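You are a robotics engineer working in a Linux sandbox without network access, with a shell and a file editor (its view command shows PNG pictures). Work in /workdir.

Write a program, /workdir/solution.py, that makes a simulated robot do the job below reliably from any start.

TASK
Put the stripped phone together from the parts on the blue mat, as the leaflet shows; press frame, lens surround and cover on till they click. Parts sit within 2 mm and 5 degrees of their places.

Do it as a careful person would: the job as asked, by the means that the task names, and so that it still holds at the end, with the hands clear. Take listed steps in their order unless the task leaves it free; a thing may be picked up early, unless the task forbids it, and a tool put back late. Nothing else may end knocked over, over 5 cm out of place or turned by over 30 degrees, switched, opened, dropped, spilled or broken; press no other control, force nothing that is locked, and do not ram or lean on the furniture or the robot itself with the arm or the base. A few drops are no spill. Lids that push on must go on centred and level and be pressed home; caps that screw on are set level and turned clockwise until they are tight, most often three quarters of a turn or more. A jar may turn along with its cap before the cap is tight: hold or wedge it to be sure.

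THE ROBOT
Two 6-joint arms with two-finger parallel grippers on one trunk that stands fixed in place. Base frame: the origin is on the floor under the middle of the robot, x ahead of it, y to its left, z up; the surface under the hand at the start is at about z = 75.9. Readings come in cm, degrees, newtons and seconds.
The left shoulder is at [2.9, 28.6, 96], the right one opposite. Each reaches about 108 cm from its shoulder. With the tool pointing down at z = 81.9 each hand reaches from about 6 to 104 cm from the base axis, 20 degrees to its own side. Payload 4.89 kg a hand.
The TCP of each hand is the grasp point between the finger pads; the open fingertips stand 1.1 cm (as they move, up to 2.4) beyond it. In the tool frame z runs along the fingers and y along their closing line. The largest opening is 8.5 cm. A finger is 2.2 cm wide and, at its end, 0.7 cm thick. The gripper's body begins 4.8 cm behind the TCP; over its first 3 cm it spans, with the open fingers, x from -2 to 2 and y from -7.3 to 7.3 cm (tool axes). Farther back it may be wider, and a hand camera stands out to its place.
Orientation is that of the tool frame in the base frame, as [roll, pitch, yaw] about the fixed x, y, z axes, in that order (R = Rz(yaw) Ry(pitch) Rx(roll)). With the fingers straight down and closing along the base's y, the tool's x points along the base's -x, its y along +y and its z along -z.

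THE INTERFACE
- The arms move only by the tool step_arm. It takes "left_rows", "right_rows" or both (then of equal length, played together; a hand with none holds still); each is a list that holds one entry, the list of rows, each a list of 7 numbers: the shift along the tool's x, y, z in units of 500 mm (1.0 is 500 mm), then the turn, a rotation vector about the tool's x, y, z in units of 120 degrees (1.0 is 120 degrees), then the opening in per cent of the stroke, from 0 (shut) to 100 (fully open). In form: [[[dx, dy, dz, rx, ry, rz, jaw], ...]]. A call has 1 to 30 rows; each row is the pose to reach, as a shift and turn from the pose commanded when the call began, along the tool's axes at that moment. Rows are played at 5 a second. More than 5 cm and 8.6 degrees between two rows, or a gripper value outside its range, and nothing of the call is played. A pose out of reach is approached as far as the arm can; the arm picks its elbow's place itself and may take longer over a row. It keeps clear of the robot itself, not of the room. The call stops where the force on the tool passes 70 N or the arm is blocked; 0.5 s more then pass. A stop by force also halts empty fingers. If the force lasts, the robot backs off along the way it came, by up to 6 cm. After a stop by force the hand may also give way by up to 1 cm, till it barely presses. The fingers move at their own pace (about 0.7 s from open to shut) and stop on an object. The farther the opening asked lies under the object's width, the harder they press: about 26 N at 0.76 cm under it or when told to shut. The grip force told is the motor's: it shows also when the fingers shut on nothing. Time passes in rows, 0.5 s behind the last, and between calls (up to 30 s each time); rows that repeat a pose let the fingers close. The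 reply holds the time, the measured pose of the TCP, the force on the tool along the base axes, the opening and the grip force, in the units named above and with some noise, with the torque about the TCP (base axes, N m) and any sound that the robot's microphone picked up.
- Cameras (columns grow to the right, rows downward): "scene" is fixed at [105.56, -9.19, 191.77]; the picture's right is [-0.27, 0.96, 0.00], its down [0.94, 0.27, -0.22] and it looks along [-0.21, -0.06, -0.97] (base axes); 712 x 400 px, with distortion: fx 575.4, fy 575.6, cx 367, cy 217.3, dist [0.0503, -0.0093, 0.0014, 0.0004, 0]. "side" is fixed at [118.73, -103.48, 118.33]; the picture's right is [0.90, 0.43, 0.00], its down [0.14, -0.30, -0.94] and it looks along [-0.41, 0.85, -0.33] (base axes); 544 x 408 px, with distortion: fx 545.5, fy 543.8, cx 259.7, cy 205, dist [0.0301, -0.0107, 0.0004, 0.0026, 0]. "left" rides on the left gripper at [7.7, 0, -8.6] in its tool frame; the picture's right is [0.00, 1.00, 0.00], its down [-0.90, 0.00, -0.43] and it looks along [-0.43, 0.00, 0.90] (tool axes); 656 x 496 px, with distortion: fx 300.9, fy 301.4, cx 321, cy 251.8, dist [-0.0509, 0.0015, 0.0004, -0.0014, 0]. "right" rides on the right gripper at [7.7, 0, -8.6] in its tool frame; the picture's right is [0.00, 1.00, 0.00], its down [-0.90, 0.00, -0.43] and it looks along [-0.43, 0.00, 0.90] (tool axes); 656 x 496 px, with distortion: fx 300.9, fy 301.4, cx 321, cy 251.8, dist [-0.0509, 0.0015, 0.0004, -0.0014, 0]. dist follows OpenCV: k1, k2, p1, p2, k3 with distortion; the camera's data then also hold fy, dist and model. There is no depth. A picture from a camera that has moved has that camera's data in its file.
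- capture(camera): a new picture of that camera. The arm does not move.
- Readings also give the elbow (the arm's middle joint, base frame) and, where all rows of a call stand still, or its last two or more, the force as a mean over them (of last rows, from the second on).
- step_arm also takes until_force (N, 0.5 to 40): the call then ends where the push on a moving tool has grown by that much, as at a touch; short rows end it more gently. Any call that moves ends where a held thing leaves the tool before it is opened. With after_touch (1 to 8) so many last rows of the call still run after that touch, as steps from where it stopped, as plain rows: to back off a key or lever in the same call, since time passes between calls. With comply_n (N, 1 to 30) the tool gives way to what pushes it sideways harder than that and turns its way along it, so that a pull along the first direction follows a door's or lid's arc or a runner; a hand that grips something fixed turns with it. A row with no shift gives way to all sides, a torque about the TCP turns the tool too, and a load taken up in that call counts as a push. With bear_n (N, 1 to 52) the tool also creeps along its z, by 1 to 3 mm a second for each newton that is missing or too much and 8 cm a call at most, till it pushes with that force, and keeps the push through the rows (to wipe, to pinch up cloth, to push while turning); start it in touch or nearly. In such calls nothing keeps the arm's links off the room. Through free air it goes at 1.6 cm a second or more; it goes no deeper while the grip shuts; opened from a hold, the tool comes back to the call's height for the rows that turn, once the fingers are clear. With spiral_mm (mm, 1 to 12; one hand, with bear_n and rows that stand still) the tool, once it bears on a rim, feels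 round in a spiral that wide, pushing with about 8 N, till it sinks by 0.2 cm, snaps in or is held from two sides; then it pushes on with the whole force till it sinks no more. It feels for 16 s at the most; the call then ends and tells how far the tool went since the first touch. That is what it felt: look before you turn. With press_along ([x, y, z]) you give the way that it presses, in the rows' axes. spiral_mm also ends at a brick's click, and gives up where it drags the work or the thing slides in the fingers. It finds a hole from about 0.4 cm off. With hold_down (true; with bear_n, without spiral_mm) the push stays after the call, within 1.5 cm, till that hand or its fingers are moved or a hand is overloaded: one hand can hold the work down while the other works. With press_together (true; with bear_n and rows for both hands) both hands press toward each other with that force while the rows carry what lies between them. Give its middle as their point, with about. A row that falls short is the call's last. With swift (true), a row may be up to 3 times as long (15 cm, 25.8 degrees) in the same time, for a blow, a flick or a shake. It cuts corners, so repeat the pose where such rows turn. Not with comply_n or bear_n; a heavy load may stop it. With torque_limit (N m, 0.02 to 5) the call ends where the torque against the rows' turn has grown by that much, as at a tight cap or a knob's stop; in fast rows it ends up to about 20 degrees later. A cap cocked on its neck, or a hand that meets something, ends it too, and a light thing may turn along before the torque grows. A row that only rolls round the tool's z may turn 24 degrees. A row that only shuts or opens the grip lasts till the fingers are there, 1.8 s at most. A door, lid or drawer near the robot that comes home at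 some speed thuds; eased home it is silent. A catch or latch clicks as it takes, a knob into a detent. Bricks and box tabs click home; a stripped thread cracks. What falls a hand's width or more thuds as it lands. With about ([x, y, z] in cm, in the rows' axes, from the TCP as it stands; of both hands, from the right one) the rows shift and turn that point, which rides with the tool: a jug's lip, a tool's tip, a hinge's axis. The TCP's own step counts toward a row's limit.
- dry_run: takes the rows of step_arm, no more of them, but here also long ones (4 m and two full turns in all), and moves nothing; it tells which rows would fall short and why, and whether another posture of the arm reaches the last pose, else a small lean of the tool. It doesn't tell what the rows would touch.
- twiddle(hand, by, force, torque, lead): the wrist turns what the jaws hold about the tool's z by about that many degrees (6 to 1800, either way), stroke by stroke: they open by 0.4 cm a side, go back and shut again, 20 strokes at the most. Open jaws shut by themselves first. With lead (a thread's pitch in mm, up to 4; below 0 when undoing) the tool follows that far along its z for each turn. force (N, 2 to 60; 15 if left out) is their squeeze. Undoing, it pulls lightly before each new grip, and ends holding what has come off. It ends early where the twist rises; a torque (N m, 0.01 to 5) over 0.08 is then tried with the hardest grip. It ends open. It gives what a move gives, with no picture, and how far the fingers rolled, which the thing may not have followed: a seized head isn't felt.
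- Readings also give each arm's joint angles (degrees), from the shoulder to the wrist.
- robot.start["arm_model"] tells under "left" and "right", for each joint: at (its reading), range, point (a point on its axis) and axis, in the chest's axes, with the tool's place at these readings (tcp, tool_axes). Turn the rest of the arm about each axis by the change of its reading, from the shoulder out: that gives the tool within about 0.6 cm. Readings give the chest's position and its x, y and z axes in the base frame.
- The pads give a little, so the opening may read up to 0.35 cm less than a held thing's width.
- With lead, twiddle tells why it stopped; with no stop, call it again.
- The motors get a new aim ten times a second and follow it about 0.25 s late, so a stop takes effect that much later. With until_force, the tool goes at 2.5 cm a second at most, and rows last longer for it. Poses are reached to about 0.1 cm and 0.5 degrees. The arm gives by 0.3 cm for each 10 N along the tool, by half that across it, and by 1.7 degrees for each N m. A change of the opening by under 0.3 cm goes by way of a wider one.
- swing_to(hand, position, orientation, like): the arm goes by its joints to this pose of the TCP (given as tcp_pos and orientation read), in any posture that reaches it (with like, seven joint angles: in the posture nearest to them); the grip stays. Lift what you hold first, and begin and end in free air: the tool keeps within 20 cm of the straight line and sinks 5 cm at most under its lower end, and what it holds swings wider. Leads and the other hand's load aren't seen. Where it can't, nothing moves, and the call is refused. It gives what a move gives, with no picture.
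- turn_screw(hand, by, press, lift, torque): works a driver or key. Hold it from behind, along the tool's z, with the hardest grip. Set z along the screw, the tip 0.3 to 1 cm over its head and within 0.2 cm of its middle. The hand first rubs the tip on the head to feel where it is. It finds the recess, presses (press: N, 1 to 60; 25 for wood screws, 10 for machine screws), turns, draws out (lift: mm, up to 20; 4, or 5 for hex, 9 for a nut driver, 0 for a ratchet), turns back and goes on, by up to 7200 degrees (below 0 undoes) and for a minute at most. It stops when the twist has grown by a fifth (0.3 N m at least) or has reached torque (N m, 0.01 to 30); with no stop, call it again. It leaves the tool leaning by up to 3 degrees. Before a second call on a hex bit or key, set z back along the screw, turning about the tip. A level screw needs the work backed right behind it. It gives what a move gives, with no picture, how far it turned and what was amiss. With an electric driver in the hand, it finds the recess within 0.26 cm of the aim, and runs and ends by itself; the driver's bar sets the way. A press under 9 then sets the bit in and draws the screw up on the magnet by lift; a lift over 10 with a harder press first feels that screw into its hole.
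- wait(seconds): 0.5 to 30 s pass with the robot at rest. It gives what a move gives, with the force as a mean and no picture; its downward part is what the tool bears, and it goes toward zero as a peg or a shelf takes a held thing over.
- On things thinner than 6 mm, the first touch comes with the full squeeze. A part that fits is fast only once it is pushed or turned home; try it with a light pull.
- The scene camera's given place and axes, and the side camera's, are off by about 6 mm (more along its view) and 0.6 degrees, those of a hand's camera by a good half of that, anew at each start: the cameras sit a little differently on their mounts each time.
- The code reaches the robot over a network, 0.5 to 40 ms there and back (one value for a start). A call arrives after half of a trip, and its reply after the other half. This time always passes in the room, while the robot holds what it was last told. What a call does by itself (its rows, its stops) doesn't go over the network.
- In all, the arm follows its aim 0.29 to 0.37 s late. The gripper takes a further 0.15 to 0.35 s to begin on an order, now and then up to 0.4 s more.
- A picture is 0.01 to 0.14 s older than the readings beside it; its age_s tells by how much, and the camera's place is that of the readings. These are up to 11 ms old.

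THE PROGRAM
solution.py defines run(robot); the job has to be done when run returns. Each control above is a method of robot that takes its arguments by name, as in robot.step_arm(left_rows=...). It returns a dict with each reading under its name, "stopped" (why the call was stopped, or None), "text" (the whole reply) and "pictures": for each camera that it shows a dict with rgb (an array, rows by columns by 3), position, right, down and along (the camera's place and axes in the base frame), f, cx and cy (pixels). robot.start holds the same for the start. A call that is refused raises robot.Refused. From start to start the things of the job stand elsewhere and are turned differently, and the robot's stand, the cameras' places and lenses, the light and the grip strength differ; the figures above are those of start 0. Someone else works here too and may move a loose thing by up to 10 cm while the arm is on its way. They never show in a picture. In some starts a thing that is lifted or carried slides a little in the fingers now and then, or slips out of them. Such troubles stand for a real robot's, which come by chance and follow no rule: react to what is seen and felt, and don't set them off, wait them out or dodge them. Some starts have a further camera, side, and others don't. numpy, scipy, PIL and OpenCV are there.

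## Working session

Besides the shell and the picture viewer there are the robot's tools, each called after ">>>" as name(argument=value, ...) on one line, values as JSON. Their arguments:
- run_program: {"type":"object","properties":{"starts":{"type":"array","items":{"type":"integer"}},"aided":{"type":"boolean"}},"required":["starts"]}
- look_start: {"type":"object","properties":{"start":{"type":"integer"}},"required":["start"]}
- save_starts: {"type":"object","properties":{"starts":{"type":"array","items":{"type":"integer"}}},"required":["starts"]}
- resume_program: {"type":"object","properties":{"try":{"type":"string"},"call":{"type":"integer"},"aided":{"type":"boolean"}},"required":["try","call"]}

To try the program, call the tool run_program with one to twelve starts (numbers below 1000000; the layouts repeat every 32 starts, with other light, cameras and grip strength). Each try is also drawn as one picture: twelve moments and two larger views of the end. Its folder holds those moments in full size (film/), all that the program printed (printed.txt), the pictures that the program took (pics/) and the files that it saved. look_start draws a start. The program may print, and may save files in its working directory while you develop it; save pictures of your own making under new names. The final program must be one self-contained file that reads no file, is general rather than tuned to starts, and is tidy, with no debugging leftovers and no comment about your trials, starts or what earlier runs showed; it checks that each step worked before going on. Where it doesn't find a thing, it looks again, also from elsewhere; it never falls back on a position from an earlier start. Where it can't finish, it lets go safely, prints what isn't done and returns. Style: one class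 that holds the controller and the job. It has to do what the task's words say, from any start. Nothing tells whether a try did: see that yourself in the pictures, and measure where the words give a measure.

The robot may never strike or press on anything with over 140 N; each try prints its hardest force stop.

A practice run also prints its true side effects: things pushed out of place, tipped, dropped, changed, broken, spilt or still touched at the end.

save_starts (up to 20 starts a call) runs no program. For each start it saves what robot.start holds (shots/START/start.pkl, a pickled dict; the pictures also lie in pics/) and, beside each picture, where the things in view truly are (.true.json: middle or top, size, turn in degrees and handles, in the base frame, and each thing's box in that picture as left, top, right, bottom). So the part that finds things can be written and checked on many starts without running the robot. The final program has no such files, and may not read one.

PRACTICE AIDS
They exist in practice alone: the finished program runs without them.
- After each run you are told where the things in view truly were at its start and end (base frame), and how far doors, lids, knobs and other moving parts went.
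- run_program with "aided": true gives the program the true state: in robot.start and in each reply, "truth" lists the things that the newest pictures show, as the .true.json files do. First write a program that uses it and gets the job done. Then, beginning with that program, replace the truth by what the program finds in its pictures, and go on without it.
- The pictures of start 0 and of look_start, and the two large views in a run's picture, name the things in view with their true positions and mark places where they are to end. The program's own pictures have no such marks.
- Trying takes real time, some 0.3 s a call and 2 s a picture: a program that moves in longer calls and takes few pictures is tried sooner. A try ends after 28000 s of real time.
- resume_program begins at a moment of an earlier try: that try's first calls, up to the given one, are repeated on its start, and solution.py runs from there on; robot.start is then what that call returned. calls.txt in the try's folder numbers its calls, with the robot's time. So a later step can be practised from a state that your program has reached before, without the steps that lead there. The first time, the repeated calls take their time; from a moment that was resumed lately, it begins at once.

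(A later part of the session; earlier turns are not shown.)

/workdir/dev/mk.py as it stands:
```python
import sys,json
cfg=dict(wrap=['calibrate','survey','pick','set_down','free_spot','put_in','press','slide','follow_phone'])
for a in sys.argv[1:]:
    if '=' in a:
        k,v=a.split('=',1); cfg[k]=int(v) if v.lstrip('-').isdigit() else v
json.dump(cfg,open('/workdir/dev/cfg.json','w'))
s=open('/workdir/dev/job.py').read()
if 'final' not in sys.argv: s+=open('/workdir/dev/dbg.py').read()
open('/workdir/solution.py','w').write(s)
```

```bash
cd /workdir; sed -n 800,1190p dev/job.py
```

```text
                break
            fit = better
        return fit

    def mistaken(self, part, pose, merit):
        """Whether a find is something else: it is stuck in the fixture, or was there before the part left its place."""
        underside = self.apply(pose, self.footprint(part) * 0.7)
        sunk = (self.highest([(shape, self.mat) for shape in SOLID], underside) - underside[:, 2]).max()
        if self.on_phone(pose) and part.shapes[0].half_x < 1.5 and sunk > 0.12:
            return True
        place, views = self.earlier
        return (place is not None and np.hypot(*self.offset(place, pose)[:2]) > 1
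                and any(self.merit(part, pose, [view], NUDGED)[0] > 0.7 * merit for view in views))

    def locate(self, part, guess, reach=4.5):
        """Looks at a part from three sides, near a guess. Gives its pose however it lies, or None."""
        tool = self.grasp(part, self.levelled(guess), plain=True)[0]
        last = self.yaw(self.mat) if tool is None else self.twist(tool)[0]
        inward = self.yaw(self.mat) + np.copysign(90, self.offset(self.mat, guess)[1])
        first = min(last - 90, last + 90, key=lambda twist: abs(twist - inward) + abs(twist) / 10)
        views, poses = [], [guess]
        for twist, distance in zip(np.linspace(first, last, 3), (9, 5.5, 5.5)):
            target = np.clip(self.offset(self.mat, poses[0])[:3], (-20, -VIEW_HALF, PAD_LEVEL), (20, VIEW_HALF, 0.4))
            tool = self.viewpoint(self.apply(self.mat, target), twist, distance)
            if tool is not None and self.travel(tool, opening=0):
                views.append(self.look())
                if len(views) == 1:
                    poses = self.candidates(part, views[0], self.levelled(guess), reach)
                if not poses:
                    return None
        return self.choose(part, poses, views, guess) if views else None

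    def choose(self, part, poses, views, guess):
        """Of the fits from some rough poses, the likeliest that is really the part."""
        fits = [fit for pose in poses for fit in self.refine(part, pose, views)]
        if part.shapes[0].half_y > 2:
            leaning = [fit for fit in fits if self.tilt(fit[1]) > 1]
            if leaning and max(merit for merit, _ in fits) < 0.78:
                fits.append(self.rock(part, max(leaning, key=lambda fit: fit[0]), views))
        fits.sort(key=lambda fit: self.doubt(part, fit[1], guess) - fit[0])
        return next((pose for merit, pose in fits if merit > 0.36 and not self.mistaken(part, pose, merit)), None)

    def find(self, part):
        """Looks for a part where it was last, then all over the mat, then on the phone if it has been carried."""
        last = self.poses.get(part.name)
        pose = None if last is None else self.locate(part, last)
        if pose is None:
            self.survey()
            if self.poses.get(part.name) is not last:
                pose = self.locate(part, self.poses[part.name])
        if pose is None and self.hold is not None:
            pose = self.locate(part, self.mat, 9) if not self.near_seat(part, last) else last
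        return pose

    # ---- taking a part

    def grips(self, part, pose):
        """Ways to grip a part: their cost, the pose of the middle between the fingertips, and the width."""
        body = part.shapes[0]
        depth = np.clip(pose[2, 3] - self.mat[2, 3] - MAT_LEVEL - 0.03, -0.02, 0.3)
        for side in SIDES:
            half_length, half_width = (body.half_y, body.half_x) if side % 180 else (body.half_x, body.half_y)
            if 2 * half_width > STROKE - 0.6:
                continue
            face, cost = pose @ self.turn(z=side), 5 * bool(side % 180)
            seated = self.seat(part) @ self.turn(z=side) @ self.shift(z=2.7) @ DOWN
            detour = abs(self.twist(face @ DOWN)[0]) / 15 + 20 * (not self.allowed(seated))
            slope = np.arcsin(face[2, 1])
            for roll in np.linspace(0, slope, 1 + int(abs(slope) / 0.06)):
                cos, sin = np.cos(roll), abs(np.sin(roll))
                tips = body.z / 2 * cos - half_width * sin - body.z + part.tips
                for along in np.linspace(-1, 1, 7) * max(0.9, 0.7 * half_length):
                    yield (cost + detour + 60 * sin + 2 * abs(along), face @ self.shift(along, 0, body.z / 2)
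                           @ self.turn(x=-np.degrees(roll)) @ self.shift(z=tips), 2 * half_width * cos + body.z * sin)
            for lean in range(10, 60, 5):
                rise, height = np.tan(np.radians(lean)), depth + body.z / 2
                corner = (min(height / rise, 2 * FINGER_HALF) - height * rise) / 2
                for skew in range(-30, 31, 10) if half_width < 1.5 else (0,):
                    cos, sin = np.cos(np.radians(skew)), abs(np.sin(np.radians(skew)))
                    yield (cost + 30 + 1.5 * abs(skew), face @ self.turn(z=skew) @ self.shift(corner, 0, -depth)
                           @ self.turn(y=lean) @ self.shift(-FINGER_HALF), 2 * (half_width * cos + half_length * sin))

    def grasp(self, part, pose, plain=False):
        """The best pose of the tool to grip a part, the width there, and by how much other things keep it up."""
        costs, tips, widths = (np.array(column) for column in zip(*self.grips(part, pose)))
        costs += [self.tilt(tip) for tip in tips]
        lifts = np.zeros(len(costs))
        if not plain:
            corners = np.array([self.apply(tip, self.fingers(width, FINGER_GAP)) for tip, width in zip(tips, widths)])
            lifts = np.maximum((self.ground(corners, part, 0.05) - corners[..., 2]).max(axis=1), 0)
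            costs += 100 * lifts + 300 * np.maximum(lifts - 0.12, 0)
            for failed in self.failed_grasps:
                costs += 15 * (np.abs(tips - failed)[:, :3].max(axis=(1, 2)) < 0.4)
        for index in np.argsort(costs):
            tool = tips[index] @ self.shift(z=self.fingertip(widths[index])) @ DOWN
            if self.allowed(tool):
                return tool, widths[index], lifts[index]
        return None, None, np.inf

    def lower_fingers(self, tool, opening, lift):
        """Sinks the fingers beside a part from a height, till they are at a pose or touch something."""
        self.disturbed |= self.on_phone(tool)
        if not self.travel(self.shift(z=lift + 0.5) @ tool, opening=opening):
            return False
        return self.feel(tool[2, 3] + 0.1, TOUCH) or self.settle(tool, 0.12, 0.03)

    def pick(self, part, pose):
        """Grips a part and lifts it. Tells whether it is in the hand."""
        tool, width, lift = self.grasp(part, pose)
        if tool is None or not self.lower_fingers(tool, width + 2 * FINGER_GAP, lift):
            return False
        hold = np.linalg.inv(tool) @ pose
        hold[::2, 3] = (np.linalg.inv(self.tool()) @ pose)[::2, 3]
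        short = max(self.tool()[2, 3] - tool[2, 3], lift)
        narrow = min(width, 2 * np.abs(hold[1, :2]).round() @ (part.shapes[0].half_x, part.shapes[0].half_y))
        if short < lift + 0.25:
            self.grip(narrow - (0.65 if short < 0.12 else 0.35))
            if self.reading["left_finger_force"] > 3 and narrow - 0.3 < self.width() < width + 0.3:
                self.held, self.hold = part, hold
                if self.go(self.shift(z=1.0) @ self.aim, step=0.4):
                    self.check_hold()
                    return True
        self.failed_grasps.append(tool @ DOWN @ self.shift(z=-self.fingertip(width)))
        self.let_go()
        return False

    def pusher(self, edge, face):
        """The pose of the shut fingertips just behind a point of an edge, to push it along the x of a face."""
        start = edge - (FINGER_THICK + FINGER_GAP) * face[:3, 0]
        twist = self.yaw(face) % 180 - 90
        for tips in self.leanings(start, twist, 31):
            tips[2, 3] += edge[2] - self.apply(tips, self.fingers(0))[:, 2].min()
            if self.allowed(tips @ self.shift(z=self.fingertip(0)) @ DOWN):
                return tips
        return None

    def shoves(self, part, pose):
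        """Ways to push a part with the shut fingers, at its edge or in a large hole: cost, tool pose and stretch."""
        body = part.shapes[0]
        halves = body.half_x, body.half_y, 0
        holes = [shape for shape in part.shapes if shape.kind == "hole" and shape.half_y > 1.3]
        for way, side in zip(np.array([(1, 0, 0), (0, 1, 0), (-1, 0, 0), (0, -1, 0)]), SIDES):
            face = self.turn(z=self.yaw(pose) + side)
            tried = sum(10 if np.hypot(*self.offset(place, pose)[:2]) > 0.6 else 35
                        for heading, place in self.shoved if face[:3, 0] @ heading > 0.8)
            front = self.apply(pose, (way + np.outer(np.linspace(-0.55, 0.55, 7), way[[1, 0, 2]])) * halves)
            edges = [-way * halves] + [way * (hole.half_x, hole.half_y, 0) + (hole.x, hole.y, 0) for hole in holes]
            for edge in self.apply(pose, edges):
                tips, lift, cramped = self.pusher(edge, face), -0.15, np.inf
                for distance in np.arange(0.5, 8.1, 0.5) if tips is not None else ():
                    stretch = distance * face[:3, 0]
                    corners, moved = self.apply(tips, self.fingers(0)) + stretch, self.shift(*stretch) @ pose
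                    lift = max(lift, (self.ground(corners, part, 0.1) - corners[:, 2]).max() + 0.04)
                    tool = self.shift(z=lift) @ tips @ self.shift(z=self.fingertip(0)) @ DOWN
                    if (lift > 0.6 * body.z or (self.ground(front + stretch, part) > front[:, 2] + 0.15).any()
                            or self.outside(MAT, self.offset(self.mat, moved)) > -2
                            or not self.allowed(self.shift(*stretch) @ tool)):
                        break
                    just_before, cramped = cramped, self.grasp(part, moved)[2]
                    if distance > 1:
                        yield distance + tried + 50 * np.minimum((just_before, cramped), 0.5).sum(), tool, stretch

    def make_room(self, part, pose):
        """Pushes a part along if there is no room to grip it, or gripping fails again. Tells whether it did so."""
        cramped = self.grasp(part, pose)[2]
        if len(self.failed_grasps) < (3 if cramped < 0.08 else cramped < 0.2 or len(self.shoved) % 4 == 3):
            return False
        _, tool, stretch = min(self.shoves(part, pose), key=lambda shove: shove[0], default=(None,) * 3)
        if tool is None:
            return False
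        length, pushed = np.linalg.norm(stretch), -FINGER_GAP
        heading = stretch / length
        if self.lower_fingers(tool, 0, part.shapes[0].z + 0.15):
            while (pushed < length - 0.1 and np.hypot(*self.force()[:2]) < 4
                   and self.go(self.shift(*(0.2 * heading)) @ self.aim, rest=2)):
                pushed += 0.2
            self.poses[part.name] = self.shift(*(pushed / 2 * heading)) @ pose
            self.go(self.shift(*(-0.3 * heading)) @ self.aim, rest=0)
        self.shoved.append((heading, pose))
        self.failed_grasps = []
        return True

    def check_hold(self, again=False):
        """Sees how the part sits in the fingers; a large one also shows if it has slid or tipped.

        Over the phone, edges behind the part can mislead the fit, so what is known is kept while it still fits.
        """
        view, across = self.look(), np.abs(self.hold[1, :2])
        known = view.tool @ self.hold
        if again and self.fit(self.held, known, [view], FIXED, (1.5,))[1] > 0.72:
            return
        pose, share = self.fit(self.held, known, [view], (*(0.3 - 0.27 * across), 0.02, *(0.1 + 0.4 * across), 0.5))
        if share < 0.72 and self.held.shapes[0].half_x > 1.5:
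            slid = self.fit(self.held, known, [view], (1, 1, 1, *(0.1 + 10 * across), 1), (12, 8, 4, 2.5, 1.5))
            if slid[1] > share + 0.15:
                pose, share = slid
        if share > 0.55:
            self.hold = np.linalg.inv(view.tool) @ pose

    def let_go(self):
        if self.held:
            self.poses[self.held.name], self.held = self.resting(self.held, self.tool() @ self.hold), None
        self.grip(self.width() + 0.6)
        self.go(self.shift(z=1.0) @ self.aim, step=0.5, rest=0)

    def free_spot(self):
        """Where the held part can lie flat and within easy reach: on the bare mat on its way, or else on a pad."""
        part, here = self.held, self.levelled(self.tool() @ self.hold, 0.0)
        places = self.apply(self.mat, [(x, y, MAT_LEVEL) for x in np.arange(-11, 11.1, 0.5) for y in range(-22, 23)])
        body = self.footprint(part, 3 + int(1.5 * part.shapes[0].half_y)) @ here[:3, :3].T
        fingers = self.fingers(2 * part.shapes[0].half_y, FINGER_GAP) @ here[:3, :3].T
        points = places[:, None] + np.vstack([body, fingers])
        costs = sum(weight * (self.ground(points, part, margin) > points[..., 2] + 0.03).any(axis=1)
                    for margin, weight in ((0.3, 1000), (0.8, 6), (1.5, 3)))
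        costs += 1000 * (self.outside(MAT, self.apply(np.linalg.inv(self.mat), points)) > -0.4).any(axis=1)
        costs = costs + sum(np.linalg.norm((places - end[:3, 3])[:, :2], axis=1) for end in (here, self.seat(part)))
        spots = [self.shift(*(place - here[:3, 3])) @ here for place in places[costs.argsort()[:(costs < 1000).sum()]]]
        spots += [pose for pad, pose in self.pads if pad in self.pads_of(part)]
        spots += [spot @ self.turn(z=180) for spot in spots]
        return next((spot for spot in spots if self.allowed(spot @ np.linalg.inv(self.hold))
                     and self.posture(spot @ self.shift(z=3) @ DOWN)[0] > 1.5), self.resting(part, here))

    def set_down(self):
        """Lays the held part down flat, to be gripped anew."""
        tool = self.free_spot() @ np.linalg.inv(self.hold)
        if self.travel(self.shift(z=self.fingers_stop(tool) + 0.4) @ tool):
            self.feel(tool[2, 3] - 0.3, TOUCH)
        self.let_go()

    def fingers_stop(self, tool):
        """How far above a pose of the tool the fingertips meet what is under them."""
        corners = self.apply(tool, (0, 0, self.fingertip(self.width())) - self.fingers(self.width(), -0.1))
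        return max(0.0, (self.ground(corners, self.held) - corners[:, 2]).max())

    # ---- putting a part in

    def measure(self, part):
        """Looks at what is to carry a part, from above the seat, and updates its pose. Tells whether it is clear."""
        base = part.base
        self.travel(self.seat(part) @ self.shift(1.5, 0, 4.8) @ DOWN, opening=STROKE)
        view = self.look()
        pose, share = self.fit_widely(base, self.poses[base.name], [view], SLIDING)
        if share > 0.45:
            self.poses[base.name] = pose
        self.earlier = self.earlier or (self.poses.get(part.name), [*self.overview, view])
        return share > 0.7

    def follow_phone(self):
        """Looks for the phone from higher up. Tells whether it has been moved, and with it all that is on the mat."""
        part = next((part for part in (FRAME, BATTERY, BOARD) if part.name in self.done), CHASSIS)
        last = self.poses[part.name]
        self.travel(self.mat @ self.shift(0, 0, 14) @ DOWN)
        views = [self.look()]
        for _, rough in self.search(part, views[0], last, 11, 30)[:1]:
            merit, pose = self.merit(part, self.fit_widely(part, rough, views, SLIDING)[0], views, SLIDING)
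            if merit > 0.5 and np.hypot(*self.offset(last, pose)[:2]) > 0.4:
                move = pose @ np.linalg.inv(last)
                self.mat = move @ self.mat
                self.pads = [(pad, move @ place) for pad, place in self.pads]
                self.poses = {name: move @ place for name, place in self.poses.items()}
                return True
        return False

    def seating(self):
        """The pose of the tool that puts the held part in its seat, if the hand is upright and reaches there."""
        tool = self.seat(self.held) @ np.linalg.inv(self.hold)
        return tool if self.tilt(tool) < 5 and self.allowed(tool) else None

    def put_in(self):
        """Lowers the held part into its seat as far as the fingers go, and lets go. Tells whether it got there."""
        part = self.held
        if self.seating() is None or not self.travel(self.shift(z=part.rim + 0.9) @ self.seating()):
            return False
        self.check_hold(again=True)
        tool = self.seating()
        if tool is None or not self.settle(self.shift(z=part.rim + 0.25) @ tool, 0.06, 0.15):
            return False
        self.settle(self.shift(z=self.fingers_stop(tool) - 0.08) @ tool, 0.03, 0.1)
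        self.let_go()
        self.poses[part.name] = self.seat(part)
        return True

    def touch(self, pose, spot, force):
        """Sets the shut fingers on a spot of a part that is thought to lie at a pose. Gives how much higher it is."""
        top = self.apply(pose, spot)
        tool = self.shift(*top) @ self.turn(z=self.yaw(self.mat)) @ self.shift(z=self.fingertip(0)) @ DOWN
        if self.opening or np.abs(self.offset(tool, self.aim)[:2]).max() > 0.1 or self.push() > 2 * force:
            self.ease_off()
            self.travel(self.shift(z=0.5) @ tool, opening=0)
        self.feel(tool[2, 3] - 0.25 - force / STIFFNESS, force)
        return self.tip_height() - top[2]

    def press(self, part):
        """Presses a part home, harder only till it clicks. Gives how high it stands, and whether it is in."""
        due = [other for other in LEAFLET[LEAFLET.index(part)::-1] if other.clicks] if part.clicks else []
        height = self.touch(self.seat(part), part.presses[0], TOUCH)
        if height < 0.2 and self.catches < len(due):
            for other, spot in [(other, spot) for other in due for spot in other.presses]:
                if self.catches < len(due):
                    self.press_on(other, spot, len(due))
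            height = self.touch(self.seat(part), part.presses[0], TOUCH)
        self.ease_off()
        return height, abs(height) < FLUSH * (1.5 if part.clicks else 1) and self.catches >= len(due)

    def press_on(self, part, spot, catches):
        """Presses on a spot of a part with growing force, till so many catches hold."""
        self.touch(self.seat(part), spot, TOUCH)
        for force in (5, 8, 12, 18):
            if self.catches < catches:
                self.feel(self.aim[2, 3] - 0.5, force)

    def slide(self, part, pose):
        """Drags a part that lies at a pose to its seat with the fingertips, and rubs it round till it sinks in."""
        self.touch(pose, part.presses[0], 3.5)
        end = self.levelled(self.seat(part), 0.0) @ np.linalg.inv(self.levelled(pose, 0.0)) @ self.aim
        angles = np.arange(1, 25) * np.pi / 4
        spiral = [self.shift(*(0.016 * angle * np.array([np.cos(angle), np.sin(angle)]))) @ end for angle in angles]
        self.go(end, *spiral, end, step=0.25)
        self.ease_off()
        self.poses[part.name] = self.seat(part)

    def install(self, part):
        """Takes a part from wherever it lies to its seat, over again till it is felt to be in."""
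        self.failed_grasps, self.shoved, slides, proud = [], [], 0, False
        self.earlier = self.hold = None
        for _ in range(30):
            if self.held:
                self.set_down()
            if not self.measure(part) and self.follow_phone():
                continue
            pose = self.locate(part, self.seat(part), 1.2) if proud else self.find(part)
            if pose is None and proud:
                pose = self.seat(part) @ self.shift(z=part.rim / 2)
            if pose is None:
                continue
            self.poses[part.name], proud = pose, False
            if self.near_seat(part, pose) and slides < 2:
                slides += 1
                self.slide(part, pose)
            elif self.make_room(part, pose):
                continue
            elif self.pick(part, pose) and self.put_in():
                slides = 0
            else:
                if self.failed_grasps and not self.held and len(self.failed_grasps) % 3 == 0:
                    self.survey()
                continue
            height, home = self.press(part)
            if not home and height > -FLUSH:
                self.slide(part, self.seat(part))
                height, home = self.press(part)
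            if home:
                self.done.append(part.name)
                return True
            proud = height > -FLUSH
        return False

    def assemble(self):
        """Goes by the leaflet. If the fingers had to reach into the chassis, its parts are felt again at the end."""
        if not self.find_chassis():
            return
        self.survey()
        inner = LEAFLET[:LEAFLET.index(FRAME)]
        for _ in range(2 * len(LEAFLET)):
            if self.disturbed and self.loose()[:1] == [FRAME]:
                self.done = [part.name for part in inner if self.press(part)[1]]
                self.disturbed = False
            if not self.loose() or not self.install(self.loose()[0]):
                break

    def withdraw(self):
        """Lays down what is still held and takes the hand away."""
        if self.held:
            self.set_down()
        if self.mat is not None:
            self.travel(self.mat @ self.shift(-10, 5, 22) @ DOWN, opening=STROKE)

    def run(self):
        for stage in (self.assemble, self.withdraw):
            try:
                stage()
            except self.robot.Refused as refusal:
                print(f"The robot refused a call: {refusal}")
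        missing = [part.name for part in self.loose()]
        print("Not in place: " + ", ".join(missing) + "." if missing else "The phone is put together.")


def run(robot):
    PhoneRebuild(robot).run()
```

```bash
cd /workdir; cp dev/job.py dev/job_v7.py; python3 dev/mk.py final; awk 'length>120' solution.py | wc -l; python3 -c "import ast;ast.parse(open('solution.py').read())"; cmp solution.py dev/job.py && echo same; df -h /workdir | tail -1; du -sh runs
```

```text
0
same
/dev/vda        252G  8.8G   73G  11% /
7.2G	runs
```

>>> run_program(starts=[91,92,93,94,95,96,97,98,99,100,101,102], aided=false)

```text
start 91: the program ran to its end; ended at 719 s after 402 calls; force stops 0; side effects: none; picture: runs/030_start91/film.png
truly, at the start (base frame, cm): logic board middle [80.6, 11.0, 77.5], turned -90.0 degrees; large camera middle [81.3, 3.2, 77.5], turned -90.0 degrees; small camera middle [81.3, -1.8, 77.5], turned -90.0 degrees; socket board middle [75.3, 3.2, 77.5], turned -90.0 degrees; phone loudspeaker middle [75.3, -2.3, 77.5], turned -90.0 degrees; vibration motor middle [68.3, -2.3, 77.5], turned -90.0 degrees; phone battery middle [70.3, 11.5, 77.5], turned -90.0 degrees; inner frame middle [72.8, 36.8, 77.6], turned -90.0 degrees; lens surround middle [68.3, 3.2, 77.5], turned -90.0 degrees; teal phone cover middle [74.6, 48.3, 77.4], turned -90.0 degrees; phone rebuild leaflet middle [66.5, -32.0, 89.2], turned -104.0 degrees; electric glue remover middle [88.3, -12.2, 77.2], turned -38.0 degrees; opened phone middle [91.1, -25.2, 76.6], turned -9.0 degrees; charging plug middle [89.6, -34.9, 76.7], turned -9.0 degrees; phone chassis middle [72.8, 24.0, 78.2], turned -90.0 degrees; red silicone mat top [98.8, -27.5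, 76.2], turned -90.0 degrees
truly, at the end (base frame, cm): logic board middle [78.6, 23.9, 78.3], turned -90.0 degrees; large camera middle [79.5, 26.0, 78.4], turned -90.0 degrees; small camera middle [77.7, 26.0, 78.4], turned -90.0 degrees; socket board middle [66.3, 23.6, 78.3], turned -90.0 degrees; phone loudspeaker middle [66.2, 26.2, 78.3], turned -90.0 degrees; vibration motor middle [66.8, 21.2, 78.3], turned -90.0 degrees; phone battery middle [72.0, 23.9, 78.3], turned -90.0 degrees; inner frame middle [72.8, 23.9, 78.4], turned -90.0 degrees; lens surround middle [78.6, 25.9, 78.8], turned -90.0 degrees; teal phone cover middle [72.8, 23.9, 78.8], turned -90.0 degrees; phone rebuild leaflet middle [66.5, -32.0, 89.2], turned -104.0 degrees; phone chassis middle [72.8, 23.9, 78.2], turned -90.0 degrees; blue repair mat middle [72.8, 24.0, 77.1], turned -90.0 degrees; electric glue remover middle [88.3, -12.2, 77.2], turned -38.0 degrees; opened phone middle [91.1, -25.2, 76.6], turned -9.0 degrees; red silicone mat top [98.8, -27.5, 76.2], turned -90.0 degrees
truly, parts that move: glue remover switch slides from 0 (shut) to 6 (open) mm: 0 at the start, 0 to 0 on the way, 0 at the end; screwdriver swivel turns from 0 (shut) to 360 (open) degrees: 0 at the start, 0 to 0 on the way, 0 at the end; glue remover rod turns from 0 (shut) to 360 (open) degrees: 0 at the start, 0 to 0 on the way, 0 at the end
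The phone is put together.

start 92: the program ran to its end; ended at 973 s after 532 calls; force stops 0; side effects: none; picture: runs/030_start92/film.png
truly, at the start (base frame, cm): logic board middle [90.6, 1.0, 77.5], turned -90.0 degrees; large camera middle [91.3, -6.8, 77.5], turned -90.0 degrees; small camera middle [91.3, -11.8, 77.5], turned -90.0 degrees; socket board middle [85.3, -6.8, 77.5], turned -90.0 degrees; phone loudspeaker middle [85.3, -12.3, 77.5], turned -90.0 degrees; vibration motor middle [78.3, -12.3, 77.5], turned -90.0 degrees; phone battery middle [80.3, 1.5, 77.5], turned -90.0 degrees; inner frame middle [82.8, 26.8, 77.6], turned -90.0 degrees; lens surround middle [78.3, -6.8, 77.5], turned -90.0 degrees; teal phone cover middle [84.6, 38.3, 77.4], turned -90.0 degrees; phone chassis middle [82.8, 14.0, 78.2], turned -90.0 degrees; blue repair mat middle [82.8, 14.0, 77.1], turned -90.0 degrees; phone rebuild leaflet middle [74.6, -43.3, 89.2], turned -103.0 degrees
truly, at the end (base frame, cm): logic board middle [88.5, 13.9, 78.3], turned -90.0 degrees; socket board middle [76.2, 13.5, 78.3], turned -90.0 degrees; phone loudspeaker middle [76.2, 16.3, 78.3], turned -91.0 degrees; phone battery middle [81.9, 13.9, 78.3], turned -90.0 degrees; inner frame middle [82.8, 13.9, 78.4], turned -90.0 degrees; lens surround middle [88.5, 15.9, 78.8], turned -90.0 degrees; teal phone cover middle [82.8, 13.9, 78.8], turned -90.0 degrees; phone chassis middle [82.8, 13.9, 78.2], turned -90.0 degrees; blue repair mat middle [82.8, 14.0, 77.1], turned -90.0 degrees; phone rebuild leaflet middle [74.6, -43.3, 89.2], turned -103.0 degrees; screw tray middle [102.5, 30.0, 76.6], turned -86.0 degrees; solder reel middle [107.2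, 20.0, 77.1], turned -90.0 degrees; jar lid middle [102.0, 47.5, 82.1], turned -90.0 degrees
truly, parts that move: glue remover switch slides from 0 (shut) to 6 (open) mm: 0 at the start, 0 to 0 on the way, 0 at the end; screwdriver swivel turns from 0 (shut) to 360 (open) degrees: 0 at the start, 0 to 0 on the way, 0 at the end; glue remover rod turns from 0 (shut) to 360 (open) degrees: 0 at the start, 0 to 0 on the way, 0 at the end
The phone is put together.

start 93: the program ran to its end; ended at 816 s after 473 calls; force stops 0; side effects: none; picture: runs/030_start93/film.png
truly, at the start (base frame, cm): logic board middle [85.6, -4.0, 77.5], turned -90.0 degrees; large camera middle [86.3, -11.8, 77.5], turned -90.0 degrees; small camera middle [86.3, -16.8, 77.5], turned -90.0 degrees; socket board middle [80.3, -11.8, 77.5], turned -90.0 degrees; phone loudspeaker middle [80.3, -17.3, 77.5], turned -90.0 degrees; vibration motor middle [73.3, -17.3, 77.5], turned -90.0 degrees; phone battery middle [75.3, -3.5, 77.5], turned -90.0 degrees; inner frame middle [77.8, 21.8, 77.6], turned -90.0 degrees; lens surround middle [73.3, -11.8, 77.5], turned -90.0 degrees; teal phone cover middle [79.6, 33.3, 77.4], turned -90.0 degrees; phone rebuild leaflet middle [71.5, -47.0, 89.2], turned -104.0 degrees; phone chassis middle [77.8, 9.0, 78.2], turned -90.0 degrees; blue repair mat middle [77.8, 9.0, 77.1], turned -90.0 degrees
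truly, at the end (base frame, cm): logic board middle [83.6, 8.9, 78.3], turned -90.0 degrees; large camera middle [84.5, 10.9, 78.4], turned -90.0 degrees; small camera middle [82.7, 10.9, 78.4], turned -90.0 degrees; socket board middle [71.3, 8.5, 78.3], turned -90.0 degrees; phone loudspeaker middle [71.3, 11.3, 78.3], turned -90.0 degrees; vibration motor middle [71.8, 6.2, 78.3], turned -90.0 degrees; phone battery middle [77.0, 8.9, 78.3], turned -90.0 degrees; inner frame middle [77.8, 8.9, 78.4], turned -90.0 degrees; lens surround middle [83.6, 10.9, 78.8], turned -90.0 degrees; teal phone cover middle [77.8, 8.9, 78.8], turned -90.0 degrees; phone chassis middle [77.8, 8.9, 78.2], turned -90.0 degrees; blue repair mat middle [77.8, 9.0, 77.1], turned -90.0 degrees; phone rebuild leaflet middle [71.5, -47.0, 89.2], turned -104.0 degrees; screw tray middle [97.5, 25.0, 76.6], turned -86.0 degrees; solder reel middle [102.2, 15.0, 77.1], turned -90.0 degrees; jar lid middle [97.0, 42.5, 82.1], turned -90.0 degrees
truly, parts that move: glue remover switch slides from 0 (shut) to 6 (open) mm: 0 at the start, 0 to 0 on the way, 0 at the end; screwdriver swivel turns from 0 (shut) to 360 (open) degrees: 0 at the start, 0 to 0 on the way, 0 at the end; glue remover rod turns from 0 (shut) to 360 (open) degrees: 0 at the start, 0 to 0 on the way, 0 at the end
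The phone is put together.

start 94: the program ran to its end; ended at 893 s after 493 calls; force stops 0; side effects: none; picture: runs/030_start94/film.png
truly, at the start (base frame, cm): logic board middle [90.6, 1.0, 77.5], turned -90.0 degrees; large camera middle [91.3, -6.8, 77.5], turned -90.0 degrees; small camera middle [91.3, -11.8, 77.5], turned -90.0 degrees; socket board middle [85.3, -6.8, 77.5], turned -90.0 degrees; phone loudspeaker middle [85.3, -12.3, 77.5], turned -90.0 degrees; vibration motor middle [78.3, -12.3, 77.5], turned -90.0 degrees; phone battery middle [80.3, 1.5, 77.5], turned -90.0 degrees; inner frame middle [82.8, 26.8, 77.6], turned -90.0 degrees; lens surround middle [78.3, -6.8, 77.5], turned -90.0 degrees; teal phone cover middle [84.6, 38.3, 77.4], turned -90.0 degrees; phone chassis middle [82.8, 14.0, 78.2], turned -90.0 degrees; blue repair mat middle [82.8, 14.0, 77.1], turned -90.0 degrees; phone rebuild leaflet middle [75.3, -41.0, 89.2], turned -105.0 degrees
truly, at the end (base frame, cm): logic board middle [88.6, 14.0, 78.3], turned -90.0 degrees; large camera middle [89.5, 16.0, 78.4], turned -90.0 degrees; small camera middle [87.7, 16.0, 78.4], turned -90.0 degrees; socket board middle [76.3, 13.6, 78.3], turned -90.0 degrees; phone loudspeaker middle [76.3, 16.3, 78.3], turned -89.0 degrees; vibration motor middle [76.8, 11.2, 78.3], turned -90.0 degrees; phone battery middle [82.0, 13.9, 78.3], turned -90.0 degrees; inner frame middle [82.9, 14.0, 78.4], turned -90.0 degrees; lens surround middle [88.6, 16.0, 78.8], turned -90.0 degrees; teal phone cover middle [82.9, 14.0, 78.8], turned -90.0 degrees; phone chassis middle [82.9, 14.0, 78.2], turned -90.0 degrees; blue repair mat middle [82.8, 14.0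, 77.1], turned -90.0 degrees; screw tray middle [102.5, 30.0, 76.6], turned -86.0 degrees; phone rebuild leaflet middle [75.3, -41.0, 89.2], turned -105.0 degrees; solder reel middle [107.2, 20.0, 77.1], turned -90.0 degrees; jar lid middle [102.0, 47.5, 82.1], turned -90.0 degrees
truly, parts that move: glue remover switch slides from 0 (shut) to 6 (open) mm: 0 at the start, 0 to 0 on the way, 0 at the end; screwdriver swivel turns from 0 (shut) to 360 (open) degrees: 0 at the start, 0 to 0 on the way, 0 at the end; glue remover rod turns from 0 (shut) to 360 (open) degrees: 0 at the start, 0 to 0 on the way, 0 at the end
The phone is put together.

start 95: the program ran to its end; ended at 790 s after 455 calls; force stops 0; side effects: none; picture: runs/030_start95/film.png
truly, at the start (base frame, cm): logic board middle [80.6, -9.0, 77.5], turned -90.0 degrees; large camera middle [81.3, -16.8, 77.5], turned -90.0 degrees; small camera middle [81.3, -21.8, 77.5], turned -90.0 degrees; socket board middle [75.3, -16.8, 77.5], turned -90.0 degrees; phone loudspeaker middle [75.3, -22.3, 77.5], turned -90.0 degrees; vibration motor middle [68.3, -22.3, 77.5], turned -90.0 degrees; phone battery middle [70.3, -8.5, 77.5], turned -90.0 degrees; inner frame middle [72.8, 16.8, 77.6], turned -90.0 degrees; lens surround middle [68.3, -16.8, 77.5], turned -90.0 degrees; teal phone cover middle [74.6, 28.3, 77.4], turned -90.0 degrees; phone rebuild leaflet middle [65.2, -51.0, 89.2], turned -106.0 degrees; electric glue remover middle [88.3, -32.1, 77.2], turned -38.0 degrees; phone chassis middle [72.8, 4.0, 78.2], turned -90.0 degrees; opened phone middle [91.1, -45.2, 76.6], turned -9.0 degrees; blue repair mat middle [72.8, 4.0, 77.1], turned -90.0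 degrees; charging plug middle [89.6, -54.9, 76.7], turned -9.0 degrees
truly, at the end (base frame, cm): logic board middle [78.5, 4.0, 78.3], turned -90.0 degrees; large camera middle [79.4, 5.9, 78.4], turned -90.0 degrees; socket board middle [66.2, 3.6, 78.3], turned -90.0 degrees; phone loudspeaker middle [66.2, 6.3, 78.3], turned -90.0 degrees; vibration motor middle [66.8, 1.2, 78.3], turned -89.0 degrees; phone battery middle [72.0, 3.9, 78.3], turned -90.0 degrees; inner frame middle [72.8, 4.0, 78.4], turned -90.0 degrees; lens surround middle [78.5, 6.0, 78.8], turned -90.0 degrees; teal phone cover middle [72.8, 4.0, 78.8], turned -90.0 degrees; phone rebuild leaflet middle [65.2, -51.0, 89.2], turned -106.0 degrees; phone chassis middle [72.8, 4.0, 78.2], turned -90.0 degrees; blue repair mat middle [72.8, 4.0, 77.1], turned -90.0 degrees; electric glue remover middle [88.3, -32.1, 77.2], turned -38.0 degrees; opened phone middle [91.1, -45.2, 76.6], turned -9.0 degrees; charging plug middle [89.6, -54.9, 76.7], turned -9.0 degrees; red silicone mat top [98.8, -47.5, 76.2], turned -90.0 degrees
truly, parts that move: glue remover switch slides from 0 (shut) to 6 (open) mm: 0 at the start, 0 to 0 on the way, 0 at the end; screwdriver swivel turns from 0 (shut) to 360 (open) degrees: 0 at the start, 0 to 0 on the way, 0 at the end; glue remover rod turns from 0 (shut) to 360 (open) degrees: 0 at the start, 0 to 0 on the way, 0 at the end
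The phone is put together.

start 96: the program ran to its end; ended at 803 s after 469 calls; force stops 0; side effects: none; picture: runs/030_start96/film.png
truly, at the start (base frame, cm): logic board middle [85.6, -4.0, 77.5], turned -90.0 degrees; large camera middle [86.3, -11.8, 77.5], turned -90.0 degrees; small camera middle [86.3, -16.8, 77.5], turned -90.0 degrees; socket board middle [80.3, -11.8, 77.5], turned -90.0 degrees; phone loudspeaker middle [80.3, -17.3, 77.5], turned -90.0 degrees; vibration motor middle [73.3, -17.3, 77.5], turned -90.0 degrees; phone battery middle [75.3, -3.5, 77.5], turned -90.0 degrees; inner frame middle [77.8, 21.8, 77.6], turned -90.0 degrees; lens surround middle [73.3, -11.8, 77.5], turned -90.0 degrees; teal phone cover middle [79.6, 33.3, 77.4], turned -90.0 degrees; phone rebuild leaflet middle [70.4, -48.5, 89.2], turned -101.0 degrees; phone chassis middle [77.8, 9.0, 78.2], turned -90.0 degrees; blue repair mat middle [77.8, 9.0, 77.1], turned -90.0 degrees; screw tray middle [97.5, 25.0, 76.6], turned -86.0 degrees; jar lid middle [97.0, 42.5, 82.1], turned -90.0 degrees; alcohol jar middle [97.0, 42.5, 79.2], turned -90.0 degrees
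truly, at the end (base frame, cm): logic board middle [83.6, 9.0, 78.3], turned -90.0 degrees; large camera middle [84.5, 11.0, 78.4], turned -90.0 degrees; small camera middle [82.7, 11.0, 78.4], turned -90.0 degrees; socket board middle [71.2, 8.6, 78.3], turned -90.0 degrees; phone loudspeaker middle [71.2, 11.3, 78.3], turned -90.0 degrees; vibration motor middle [71.8, 6.3, 78.3], turned -90.0 degrees; phone battery middle [77.0, 9.0, 78.3], turned -90.0 degrees; inner frame middle [77.8, 9.0, 78.4], turned -90.0 degrees; lens surround middle [83.6, 11.0, 78.8], turned -90.0 degrees; teal phone cover middle [77.8, 9.0, 78.8], turned -90.0 degrees; phone chassis middle [77.8, 9.0, 78.2], turned -90.0 degrees; phone rebuild leaflet middle [70.4, -48.5, 89.2], turned -101.0 degrees; blue repair mat middle [77.8, 9.0, 77.1], turned -90.0 degrees; screw tray middle [97.5, 25.0, 76.6], turned -86.0 degrees; solder reel middle [102.2, 15.0, 77.1], turned -90.0 degrees; jar lid middle [97.0, 42.5, 82.1], turned -90.0 degrees
truly, parts that move: glue remover switch slides from 0 (shut) to 6 (open) mm: 0 at the start, 0 to 0 on the way, 0 at the end; screwdriver swivel turns from 0 (shut) to 360 (open) degrees: 0 at the start, 0 to 0 on the way, 0 at the end; glue remover rod turns from 0 (shut) to 360 (open) degrees: 0 at the start, 0 to 0 on the way, 0 at the end
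The phone is put together.

start 97: the program ran to its end; ended at 733 s after 425 calls; force stops 0; side effects: none; picture: runs/030_start97/film.png
truly, at the start (base frame, cm): logic board middle [85.6, 6.0, 77.5], turned -90.0 degrees; large camera middle [86.3, -1.8, 77.5], turned -90.0 degrees; small camera middle [86.3, -6.8, 77.5], turned -90.0 degrees; socket board middle [80.3, -1.8, 77.5], turned -90.0 degrees; phone loudspeaker middle [80.3, -7.3, 77.5], turned -90.0 degrees; vibration motor middle [73.3, -7.3, 77.5], turned -90.0 degrees; phone battery middle [75.3, 6.5, 77.5], turned -90.0 degrees; inner frame middle [77.8, 31.8, 77.6], turned -90.0 degrees; lens surround middle [73.3, -1.8, 77.5], turned -90.0 degrees; teal phone cover middle [79.6, 43.3, 77.4], turned -90.0 degrees; phone rebuild leaflet middle [69.6, -38.0, 89.2], turned -105.0 degrees; phone chassis middle [77.8, 19.0, 78.2], turned -90.0 degrees; blue repair mat middle [77.8, 19.0, 77.1], turned -90.0 degrees; electric glue remover middle [93.3, -17.2, 77.2], turned -38.0 degrees; opened phone middle [96.1, -30.2, 76.6], turned -9.0 degrees; charging plug middle [94.6, -39.9, 76.7], turned -9.0 degrees
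truly, at the end (base frame, cm): logic board middle [83.6, 18.9, 78.3], turned -90.0 degrees; large camera middle [84.5, 20.9, 78.4], turned -90.0 degrees; small camera middle [82.7, 20.9, 78.4], turned -90.0 degrees; socket board middle [71.3, 18.6, 78.3], turned -90.0 degrees; phone loudspeaker middle [71.3, 21.3, 78.3], turned -90.0 degrees; vibration motor middle [71.8, 16.2, 78.3], turned -90.0 degrees; phone battery middle [77.0, 18.9, 78.3], turned -90.0 degrees; inner frame middle [77.9, 18.9, 78.4], turned -90.0 degrees; lens surround middle [83.6, 20.9, 78.8], turned -90.0 degrees; teal phone cover middle [77.9, 18.9, 78.8], turned -90.0 degrees; phone rebuild leaflet middle [69.6, -38.0, 89.2], turned -105.0 degrees; phone chassis middle [77.9, 18.9, 78.2], turned -90.0 degrees; blue repair mat middle [77.8, 19.0, 77.1], turned -90.0 degrees; electric glue remover middle [93.3, -17.2, 77.2], turned -38.0 degrees; screw tray middle [97.5, 35.0, 76.6], turned -86.0 degrees; opened phone middle [96.1, -30.2, 76.6], turned -9.0 degrees
truly, parts that move: glue remover switch slides from 0 (shut) to 6 (open) mm: 0 at the start, 0 to 0 on the way, 0 at the end; screwdriver swivel turns from 0 (shut) to 360 (open) degrees: 0 at the start, 0 to 0 on the way, 0 at the end; glue remover rod turns from 0 (shut) to 360 (open) degrees: 0 at the start, 0 to 0 on the way, 0 at the end
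The phone is put together.

start 98: the program ran to its end; ended at 1055 s after 586 calls; force stops 0; side effects: none; picture: runs/030_start98/film.png
truly, at the start (base frame, cm): logic board middle [85.6, -9.0, 77.5], turned -90.0 degrees; large camera middle [86.3, -16.8, 77.5], turned -90.0 degrees; small camera middle [86.3, -21.8, 77.5], turned -90.0 degrees; socket board middle [80.3, -16.8, 77.5], turned -90.0 degrees; phone loudspeaker middle [80.3, -22.3, 77.5], turned -90.0 degrees; vibration motor middle [73.3, -22.3, 77.5], turned -90.0 degrees; phone battery middle [75.3, -8.5, 77.5], turned -90.0 degrees; inner frame middle [77.8, 16.8, 77.6], turned -90.0 degrees; lens surround middle [73.3, -16.8, 77.5], turned -90.0 degrees; teal phone cover middle [79.6, 28.3, 77.4], turned -90.0 degrees; phone chassis middle [77.8, 4.0, 78.2], turned -90.0 degrees; blue repair mat middle [77.8, 4.0, 77.1], turned -90.0 degrees; phone rebuild leaflet middle [71.2, -54.1, 89.2], turned -99.0 degrees
truly, at the end (base frame, cm): logic board middle [83.5, 4.0, 78.3], turned -90.0 degrees; large camera middle [84.4, 6.0, 78.4], turned -88.0 degrees; socket board middle [71.2, 3.6, 78.3], turned -90.0 degrees; phone loudspeaker middle [71.2, 6.4, 78.3], turned -90.0 degrees; phone battery middle [76.9, 4.0, 78.3], turned -90.0 degrees; inner frame middle [77.8, 4.0, 78.4], turned -90.0 degrees; lens surround middle [83.5, 6.0, 78.8], turned -91.0 degrees; teal phone cover middle [77.8, 4.0, 78.8], turned -90.0 degrees; phone chassis middle [77.8, 4.0, 78.2], turned -90.0 degrees; blue repair mat middle [77.8, 4.0, 77.1], turned -90.0 degrees; phone rebuild leaflet middle [71.2, -54.1, 89.2], turned -99.0 degrees; screw tray middle [97.5, 20.0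, 76.6], turned -86.0 degrees; solder reel middle [102.2, 10.0, 77.1], turned -90.0 degrees; jar lid middle [97.0, 37.5, 82.1], turned -90.0 degrees
truly, parts that move: glue remover switch slides from 0 (shut) to 6 (open) mm: 0 at the start, 0 to 0 on the way, 0 at the end; screwdriver swivel turns from 0 (shut) to 360 (open) degrees: 0 at the start, 0 to 0 on the way, 0 at the end; glue remover rod turns from 0 (shut) to 360 (open) degrees: 0 at the start, 0 to 0 on the way, 0 at the end
The phone is put together.

start 99: the program ran to its end; ended at 810 s after 466 calls; force stops 0; side effects: none; picture: runs/030_start99/film.png
truly, at the start (base frame, cm): logic board middle [80.6, -4.0, 77.5], turned -90.0 degrees; large camera middle [81.3, -11.8, 77.5], turned -90.0 degrees; small camera middle [81.3, -16.8, 77.5], turned -90.0 degrees; socket board middle [75.3, -11.8, 77.5], turned -90.0 degrees; phone loudspeaker middle [75.3, -17.3, 77.5], turned -90.0 degrees; vibration motor middle [68.3, -17.3, 77.5], turned -90.0 degrees; phone battery middle [70.3, -3.5, 77.5], turned -90.0 degrees; inner frame middle [72.8, 21.8, 77.6], turned -90.0 degrees; lens surround middle [68.3, -11.8, 77.5], turned -90.0 degrees; teal phone cover middle [74.6, 33.3, 77.4], turned -90.0 degrees; phone chassis middle [72.8, 9.0, 78.2], turned -90.0 degrees; blue repair mat middle [72.8, 9.0, 77.1], turned -90.0 degrees; phone rebuild leaflet middle [64.7, -46.8, 89.2], turned -103.0 degrees; screw tray middle [92.5, 25.0, 76.6], turned -86.0 degrees; jar lid middle [92.0, 42.5, 82.1], turned -90.0 degrees; solder reel middle [97.2, 15.0, 77.1], turned -90.0 degrees
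truly, at the end (base frame, cm): logic board middle [78.5, 8.9, 78.3], turned -90.0 degrees; large camera middle [79.3, 10.9, 78.4], turned -90.0 degrees; socket board middle [66.2, 8.6, 78.3], turned -90.0 degrees; phone loudspeaker middle [66.2, 11.2, 78.3], turned -90.0 degrees; vibration motor middle [66.7, 6.3, 78.3], turned -90.0 degrees; phone battery middle [71.9, 9.0, 78.3], turned -90.0 degrees; inner frame middle [72.8, 9.0, 78.4], turned -90.0 degrees; lens surround middle [78.5, 11.0, 78.8], turned -90.0 degrees; teal phone cover middle [72.8, 9.0, 78.8], turned -90.0 degrees; phone chassis middle [72.8, 9.0, 78.2], turned -90.0 degrees; blue repair mat middle [72.8, 9.0, 77.1], turned -90.0 degrees; phone rebuild leaflet middle [64.7, -46.8, 89.2], turned -103.0 degrees; screw tray middle [92.5, 25.0, 76.6], turned -86.0 degrees; solder reel middle [97.2, 15.0, 77.1], turned -90.0 degrees; jar lid middle [92.0, 42.5, 82.1], turned -90.0 degrees
truly, parts that move: glue remover switch slides from 0 (shut) to 6 (open) mm: 0 at the start, 0 to 0 on the way, 0 at the end; screwdriver swivel turns from 0 (shut) to 360 (open) degrees: 0 at the start, 0 to 0 on the way, 0 at the end; glue remover rod turns from 0 (shut) to 360 (open) degrees: 0 at the start, 0 to 0 on the way, 0 at the end
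The phone is put together.

start 100: the program ran to its end; ended at 699 s after 397 calls; force stops 0; side effects: none; picture: runs/030_start100/film.png
truly, at the start (base frame, cm): logic board middle [80.6, -4.0, 77.5], turned -90.0 degrees; large camera middle [81.3, -11.8, 77.5], turned -90.0 degrees; small camera middle [81.3, -16.8, 77.5], turned -90.0 degrees; socket board middle [75.3, -11.8, 77.5], turned -90.0 degrees; phone loudspeaker middle [75.3, -17.3, 77.5], turned -90.0 degrees; vibration motor middle [68.3, -17.3, 77.5], turned -90.0 degrees; phone battery middle [70.3, -3.5, 77.5], turned -90.0 degrees; inner frame middle [72.8, 21.8, 77.6], turned -90.0 degrees; lens surround middle [68.3, -11.8, 77.5], turned -90.0 degrees; teal phone cover middle [74.6, 33.3, 77.4], turned -90.0 degrees; phone rebuild leaflet middle [65.0, -49.6, 89.2], turned -104.0 degrees; phone chassis middle [72.8, 9.0, 78.2], turned -90.0 degrees; blue repair mat middle [72.8, 9.0, 77.1], turned -90.0 degrees; electric glue remover middle [88.3, -27.2, 77.2], turned -38.0 degrees
truly, at the end (base frame, cm): logic board middle [78.6, 9.0, 78.3], turned -90.0 degrees; large camera middle [79.4, 11.0, 78.4], turned -89.0 degrees; socket board middle [66.3, 8.5, 78.3], turned -90.0 degrees; phone loudspeaker middle [66.3, 11.2, 78.3], turned -90.0 degrees; vibration motor middle [66.8, 6.2, 78.3], turned -90.0 degrees; phone battery middle [72.0, 9.0, 78.3], turned -90.0 degrees; inner frame middle [72.8, 8.9, 78.4], turned -90.0 degrees; lens surround middle [78.6, 10.9, 78.8], turned -90.0 degrees; teal phone cover middle [72.8, 8.9, 78.8], turned -90.0 degrees; phone chassis middle [72.8, 8.9, 78.2], turned -90.0 degrees; phone rebuild leaflet middle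 [65.0, -49.6, 89.2], turned -104.0 degrees; blue repair mat middle [72.8, 9.0, 77.1], turned -90.0 degrees; screw tray middle [92.5, 25.0, 76.6], turned -86.0 degrees; solder reel middle [97.2, 15.0, 77.1], turned -90.0 degrees; electric glue remover middle [88.3, -27.2, 77.2], turned -38.0 degrees; jar lid middle [92.0, 42.5, 82.1], turned -90.0 degrees
truly, parts that move: glue remover switch slides from 0 (shut) to 6 (open) mm: 0 at the start, 0 to 0 on the way, 0 at the end; screwdriver swivel turns from 0 (shut) to 360 (open) degrees: 0 at the start, 0 to 0 on the way, 0 at the end; glue remover rod turns from 0 (shut) to 360 (open) degrees: 0 at the start, 0 to 0 on the way, 0 at the end
The phone is put together.

start 101: the program ran to its end; ended at 707 s after 418 calls; force stops 0; side effects: none; picture: runs/030_start101/film.png
truly, at the start (base frame, cm): logic board middle [80.6, 11.0, 77.5], turned -90.0 degrees; large camera middle [81.3, 3.2, 77.5], turned -90.0 degrees; small camera middle [81.3, -1.8, 77.5], turned -90.0 degrees; socket board middle [75.3, 3.2, 77.5], turned -90.0 degrees; phone loudspeaker middle [75.3, -2.3, 77.5], turned -90.0 degrees; vibration motor middle [68.3, -2.3, 77.5], turned -90.0 degrees; phone battery middle [70.3, 11.5, 77.5], turned -90.0 degrees; inner frame middle [72.8, 36.8, 77.6], turned -90.0 degrees; lens surround middle [68.3, 3.2, 77.5], turned -90.0 degrees; teal phone cover middle [74.6, 48.3, 77.4], turned -90.0 degrees; phone rebuild leaflet middle [66.2, -33.6, 89.2], turned -99.0 degrees; glue remover switch middle [87.8, -11.7, 78.7], slid to 0.0 (shut 0.0, open 0.6); phone chassis middle [72.8, 24.0, 78.2], turned -90.0 degrees; electric glue remover middle [88.3, -12.2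, 77.2], turned -38.0 degrees; blue repair mat middle [72.8, 24.0, 77.1], turned -90.0 degrees; opened phone middle [91.1, -25.2, 76.6], turned -9.0 degrees
truly, at the end (base frame, cm): logic board middle [78.5, 23.9, 78.3], turned -90.0 degrees; large camera middle [79.3, 25.9, 78.4], turned -91.0 degrees; small camera middle [77.6, 25.9, 78.4], turned -90.0 degrees; socket board middle [66.2, 23.5, 78.3], turned -90.0 degrees; phone loudspeaker middle [66.2, 26.2, 78.3], turned -90.0 degrees; vibration motor middle [66.7, 21.3, 78.3], turned -90.0 degrees; phone battery middle [71.9, 23.9, 78.3], turned -90.0 degrees; inner frame middle [72.8, 23.9, 78.4], turned -90.0 degrees; lens surround middle [78.5, 25.9, 78.8], turned -90.0 degrees; teal phone cover middle [72.8, 23.9, 78.8], turned -90.0 degrees; phone rebuild leaflet middle [66.2, -33.6, 89.2], turned -99.0 degrees; phone chassis middle [72.8, 23.9, 78.2], turned -90.0 degrees; blue repair mat middle [72.8, 24.0, 77.1], turned -90.0 degrees; electric glue remover middle [88.3, -12.2, 77.2], turned -38.0 degrees; opened phone middle [91.1, -25.2, 76.6], turned -9.0 degrees; glue remover rod middle [94.4, -16.9, 77.3], turned to 0.0 degrees (shut 0.0, open 360.0)
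truly, parts that move: glue remover switch slides from 0 (shut) to 6 (open) mm: 0 at the start, 0 to 0 on the way, 0 at the end; screwdriver swivel turns from 0 (shut) to 360 (open) degrees: 0 at the start, 0 to 0 on the way, 0 at the end; glue remover rod turns from 0 (shut) to 360 (open) degrees: 0 at the start, 0 to 0 on the way, 0 at the end
The phone is put together.

start 102: the program ran to its end; ended at 730 s after 409 calls; force stops 0; side effects: none; picture: runs/030_start102/film.png
truly, at the start (base frame, cm): logic board middle [85.6, 6.0, 77.5], turned -90.0 degrees; large camera middle [86.3, -1.8, 77.5], turned -90.0 degrees; small camera middle [86.3, -6.8, 77.5], turned -90.0 degrees; socket board middle [80.3, -1.8, 77.5], turned -90.0 degrees; phone loudspeaker middle [80.3, -7.3, 77.5], turned -90.0 degrees; vibration motor middle [73.3, -7.3, 77.5], turned -90.0 degrees; phone battery middle [75.3, 6.5, 77.5], turned -90.0 degrees; inner frame middle [77.8, 31.8, 77.6], turned -90.0 degrees; lens surround middle [73.3, -1.8, 77.5], turned -90.0 degrees; teal phone cover middle [79.6, 43.3, 77.4], turned -90.0 degrees; phone rebuild leaflet middle [69.2, -36.1, 89.2], turned -104.0 degrees; phone chassis middle [77.8, 19.0, 78.2], turned -90.0 degrees; blue repair mat middle [77.8, 19.0, 77.1], turned -90.0 degrees; glue remover switch middle [92.8, -16.7, 78.7], slid to 0.0 (shut 0.0, open 0.6); charging plug middle [94.6, -39.9, 76.7], turned -9.0 degrees; opened phone middle [96.1, -30.2, 76.6], turned -9.0 degrees
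truly, at the end (base frame, cm): logic board middle [83.5, 19.0, 78.3], turned -90.0 degrees; large camera middle [84.4, 21.0, 78.4], turned -90.0 degrees; small camera middle [82.6, 20.9, 78.4], turned -90.0 degrees; socket board middle [71.2, 18.5, 78.3], turned -90.0 degrees; phone loudspeaker middle [71.2, 21.3, 78.3], turned -90.0 degrees; phone battery middle [76.9, 18.9, 78.3], turned -90.0 degrees; inner frame middle [77.8, 18.9, 78.4], turned -90.0 degrees; lens surround middle [83.5, 20.9, 78.8], turned -90.0 degrees; teal phone cover middle [77.8, 18.9, 78.8], turned -90.0 degrees; phone rebuild leaflet middle [69.2, -36.1, 89.2], turned -104.0 degrees; phone chassis middle [77.8, 18.9, 78.2], turned -90.0 degrees; blue repair mat middle [77.8, 19.0, 77.1], turned -90.0 degrees; glue remover switch middle [92.8, -16.7, 78.7], slid to 0.0 (shut 0.0, open 0.6); charging plug middle [94.6, -39.9, 76.7], turned -9.0 degrees; opened phone middle [96.1, -30.2, 76.6], turned -9.0 degrees; electric glue remover middle [93.3, -17.2, 77.2], turned -38.0 degrees
truly, parts that move: glue remover switch slides from 0 (shut) to 6 (open) mm: 0 at the start, 0 to 0 on the way, 0 at the end; screwdriver swivel turns from 0 (shut) to 360 (open) degrees: 0 at the start, 0 to 0 on the way, 0 at the end; glue remover rod turns from 0 (shut) to 360 (open) degrees: 0 at the start, 0 to 0 on the way, 0 at the end
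The phone is put together.
```

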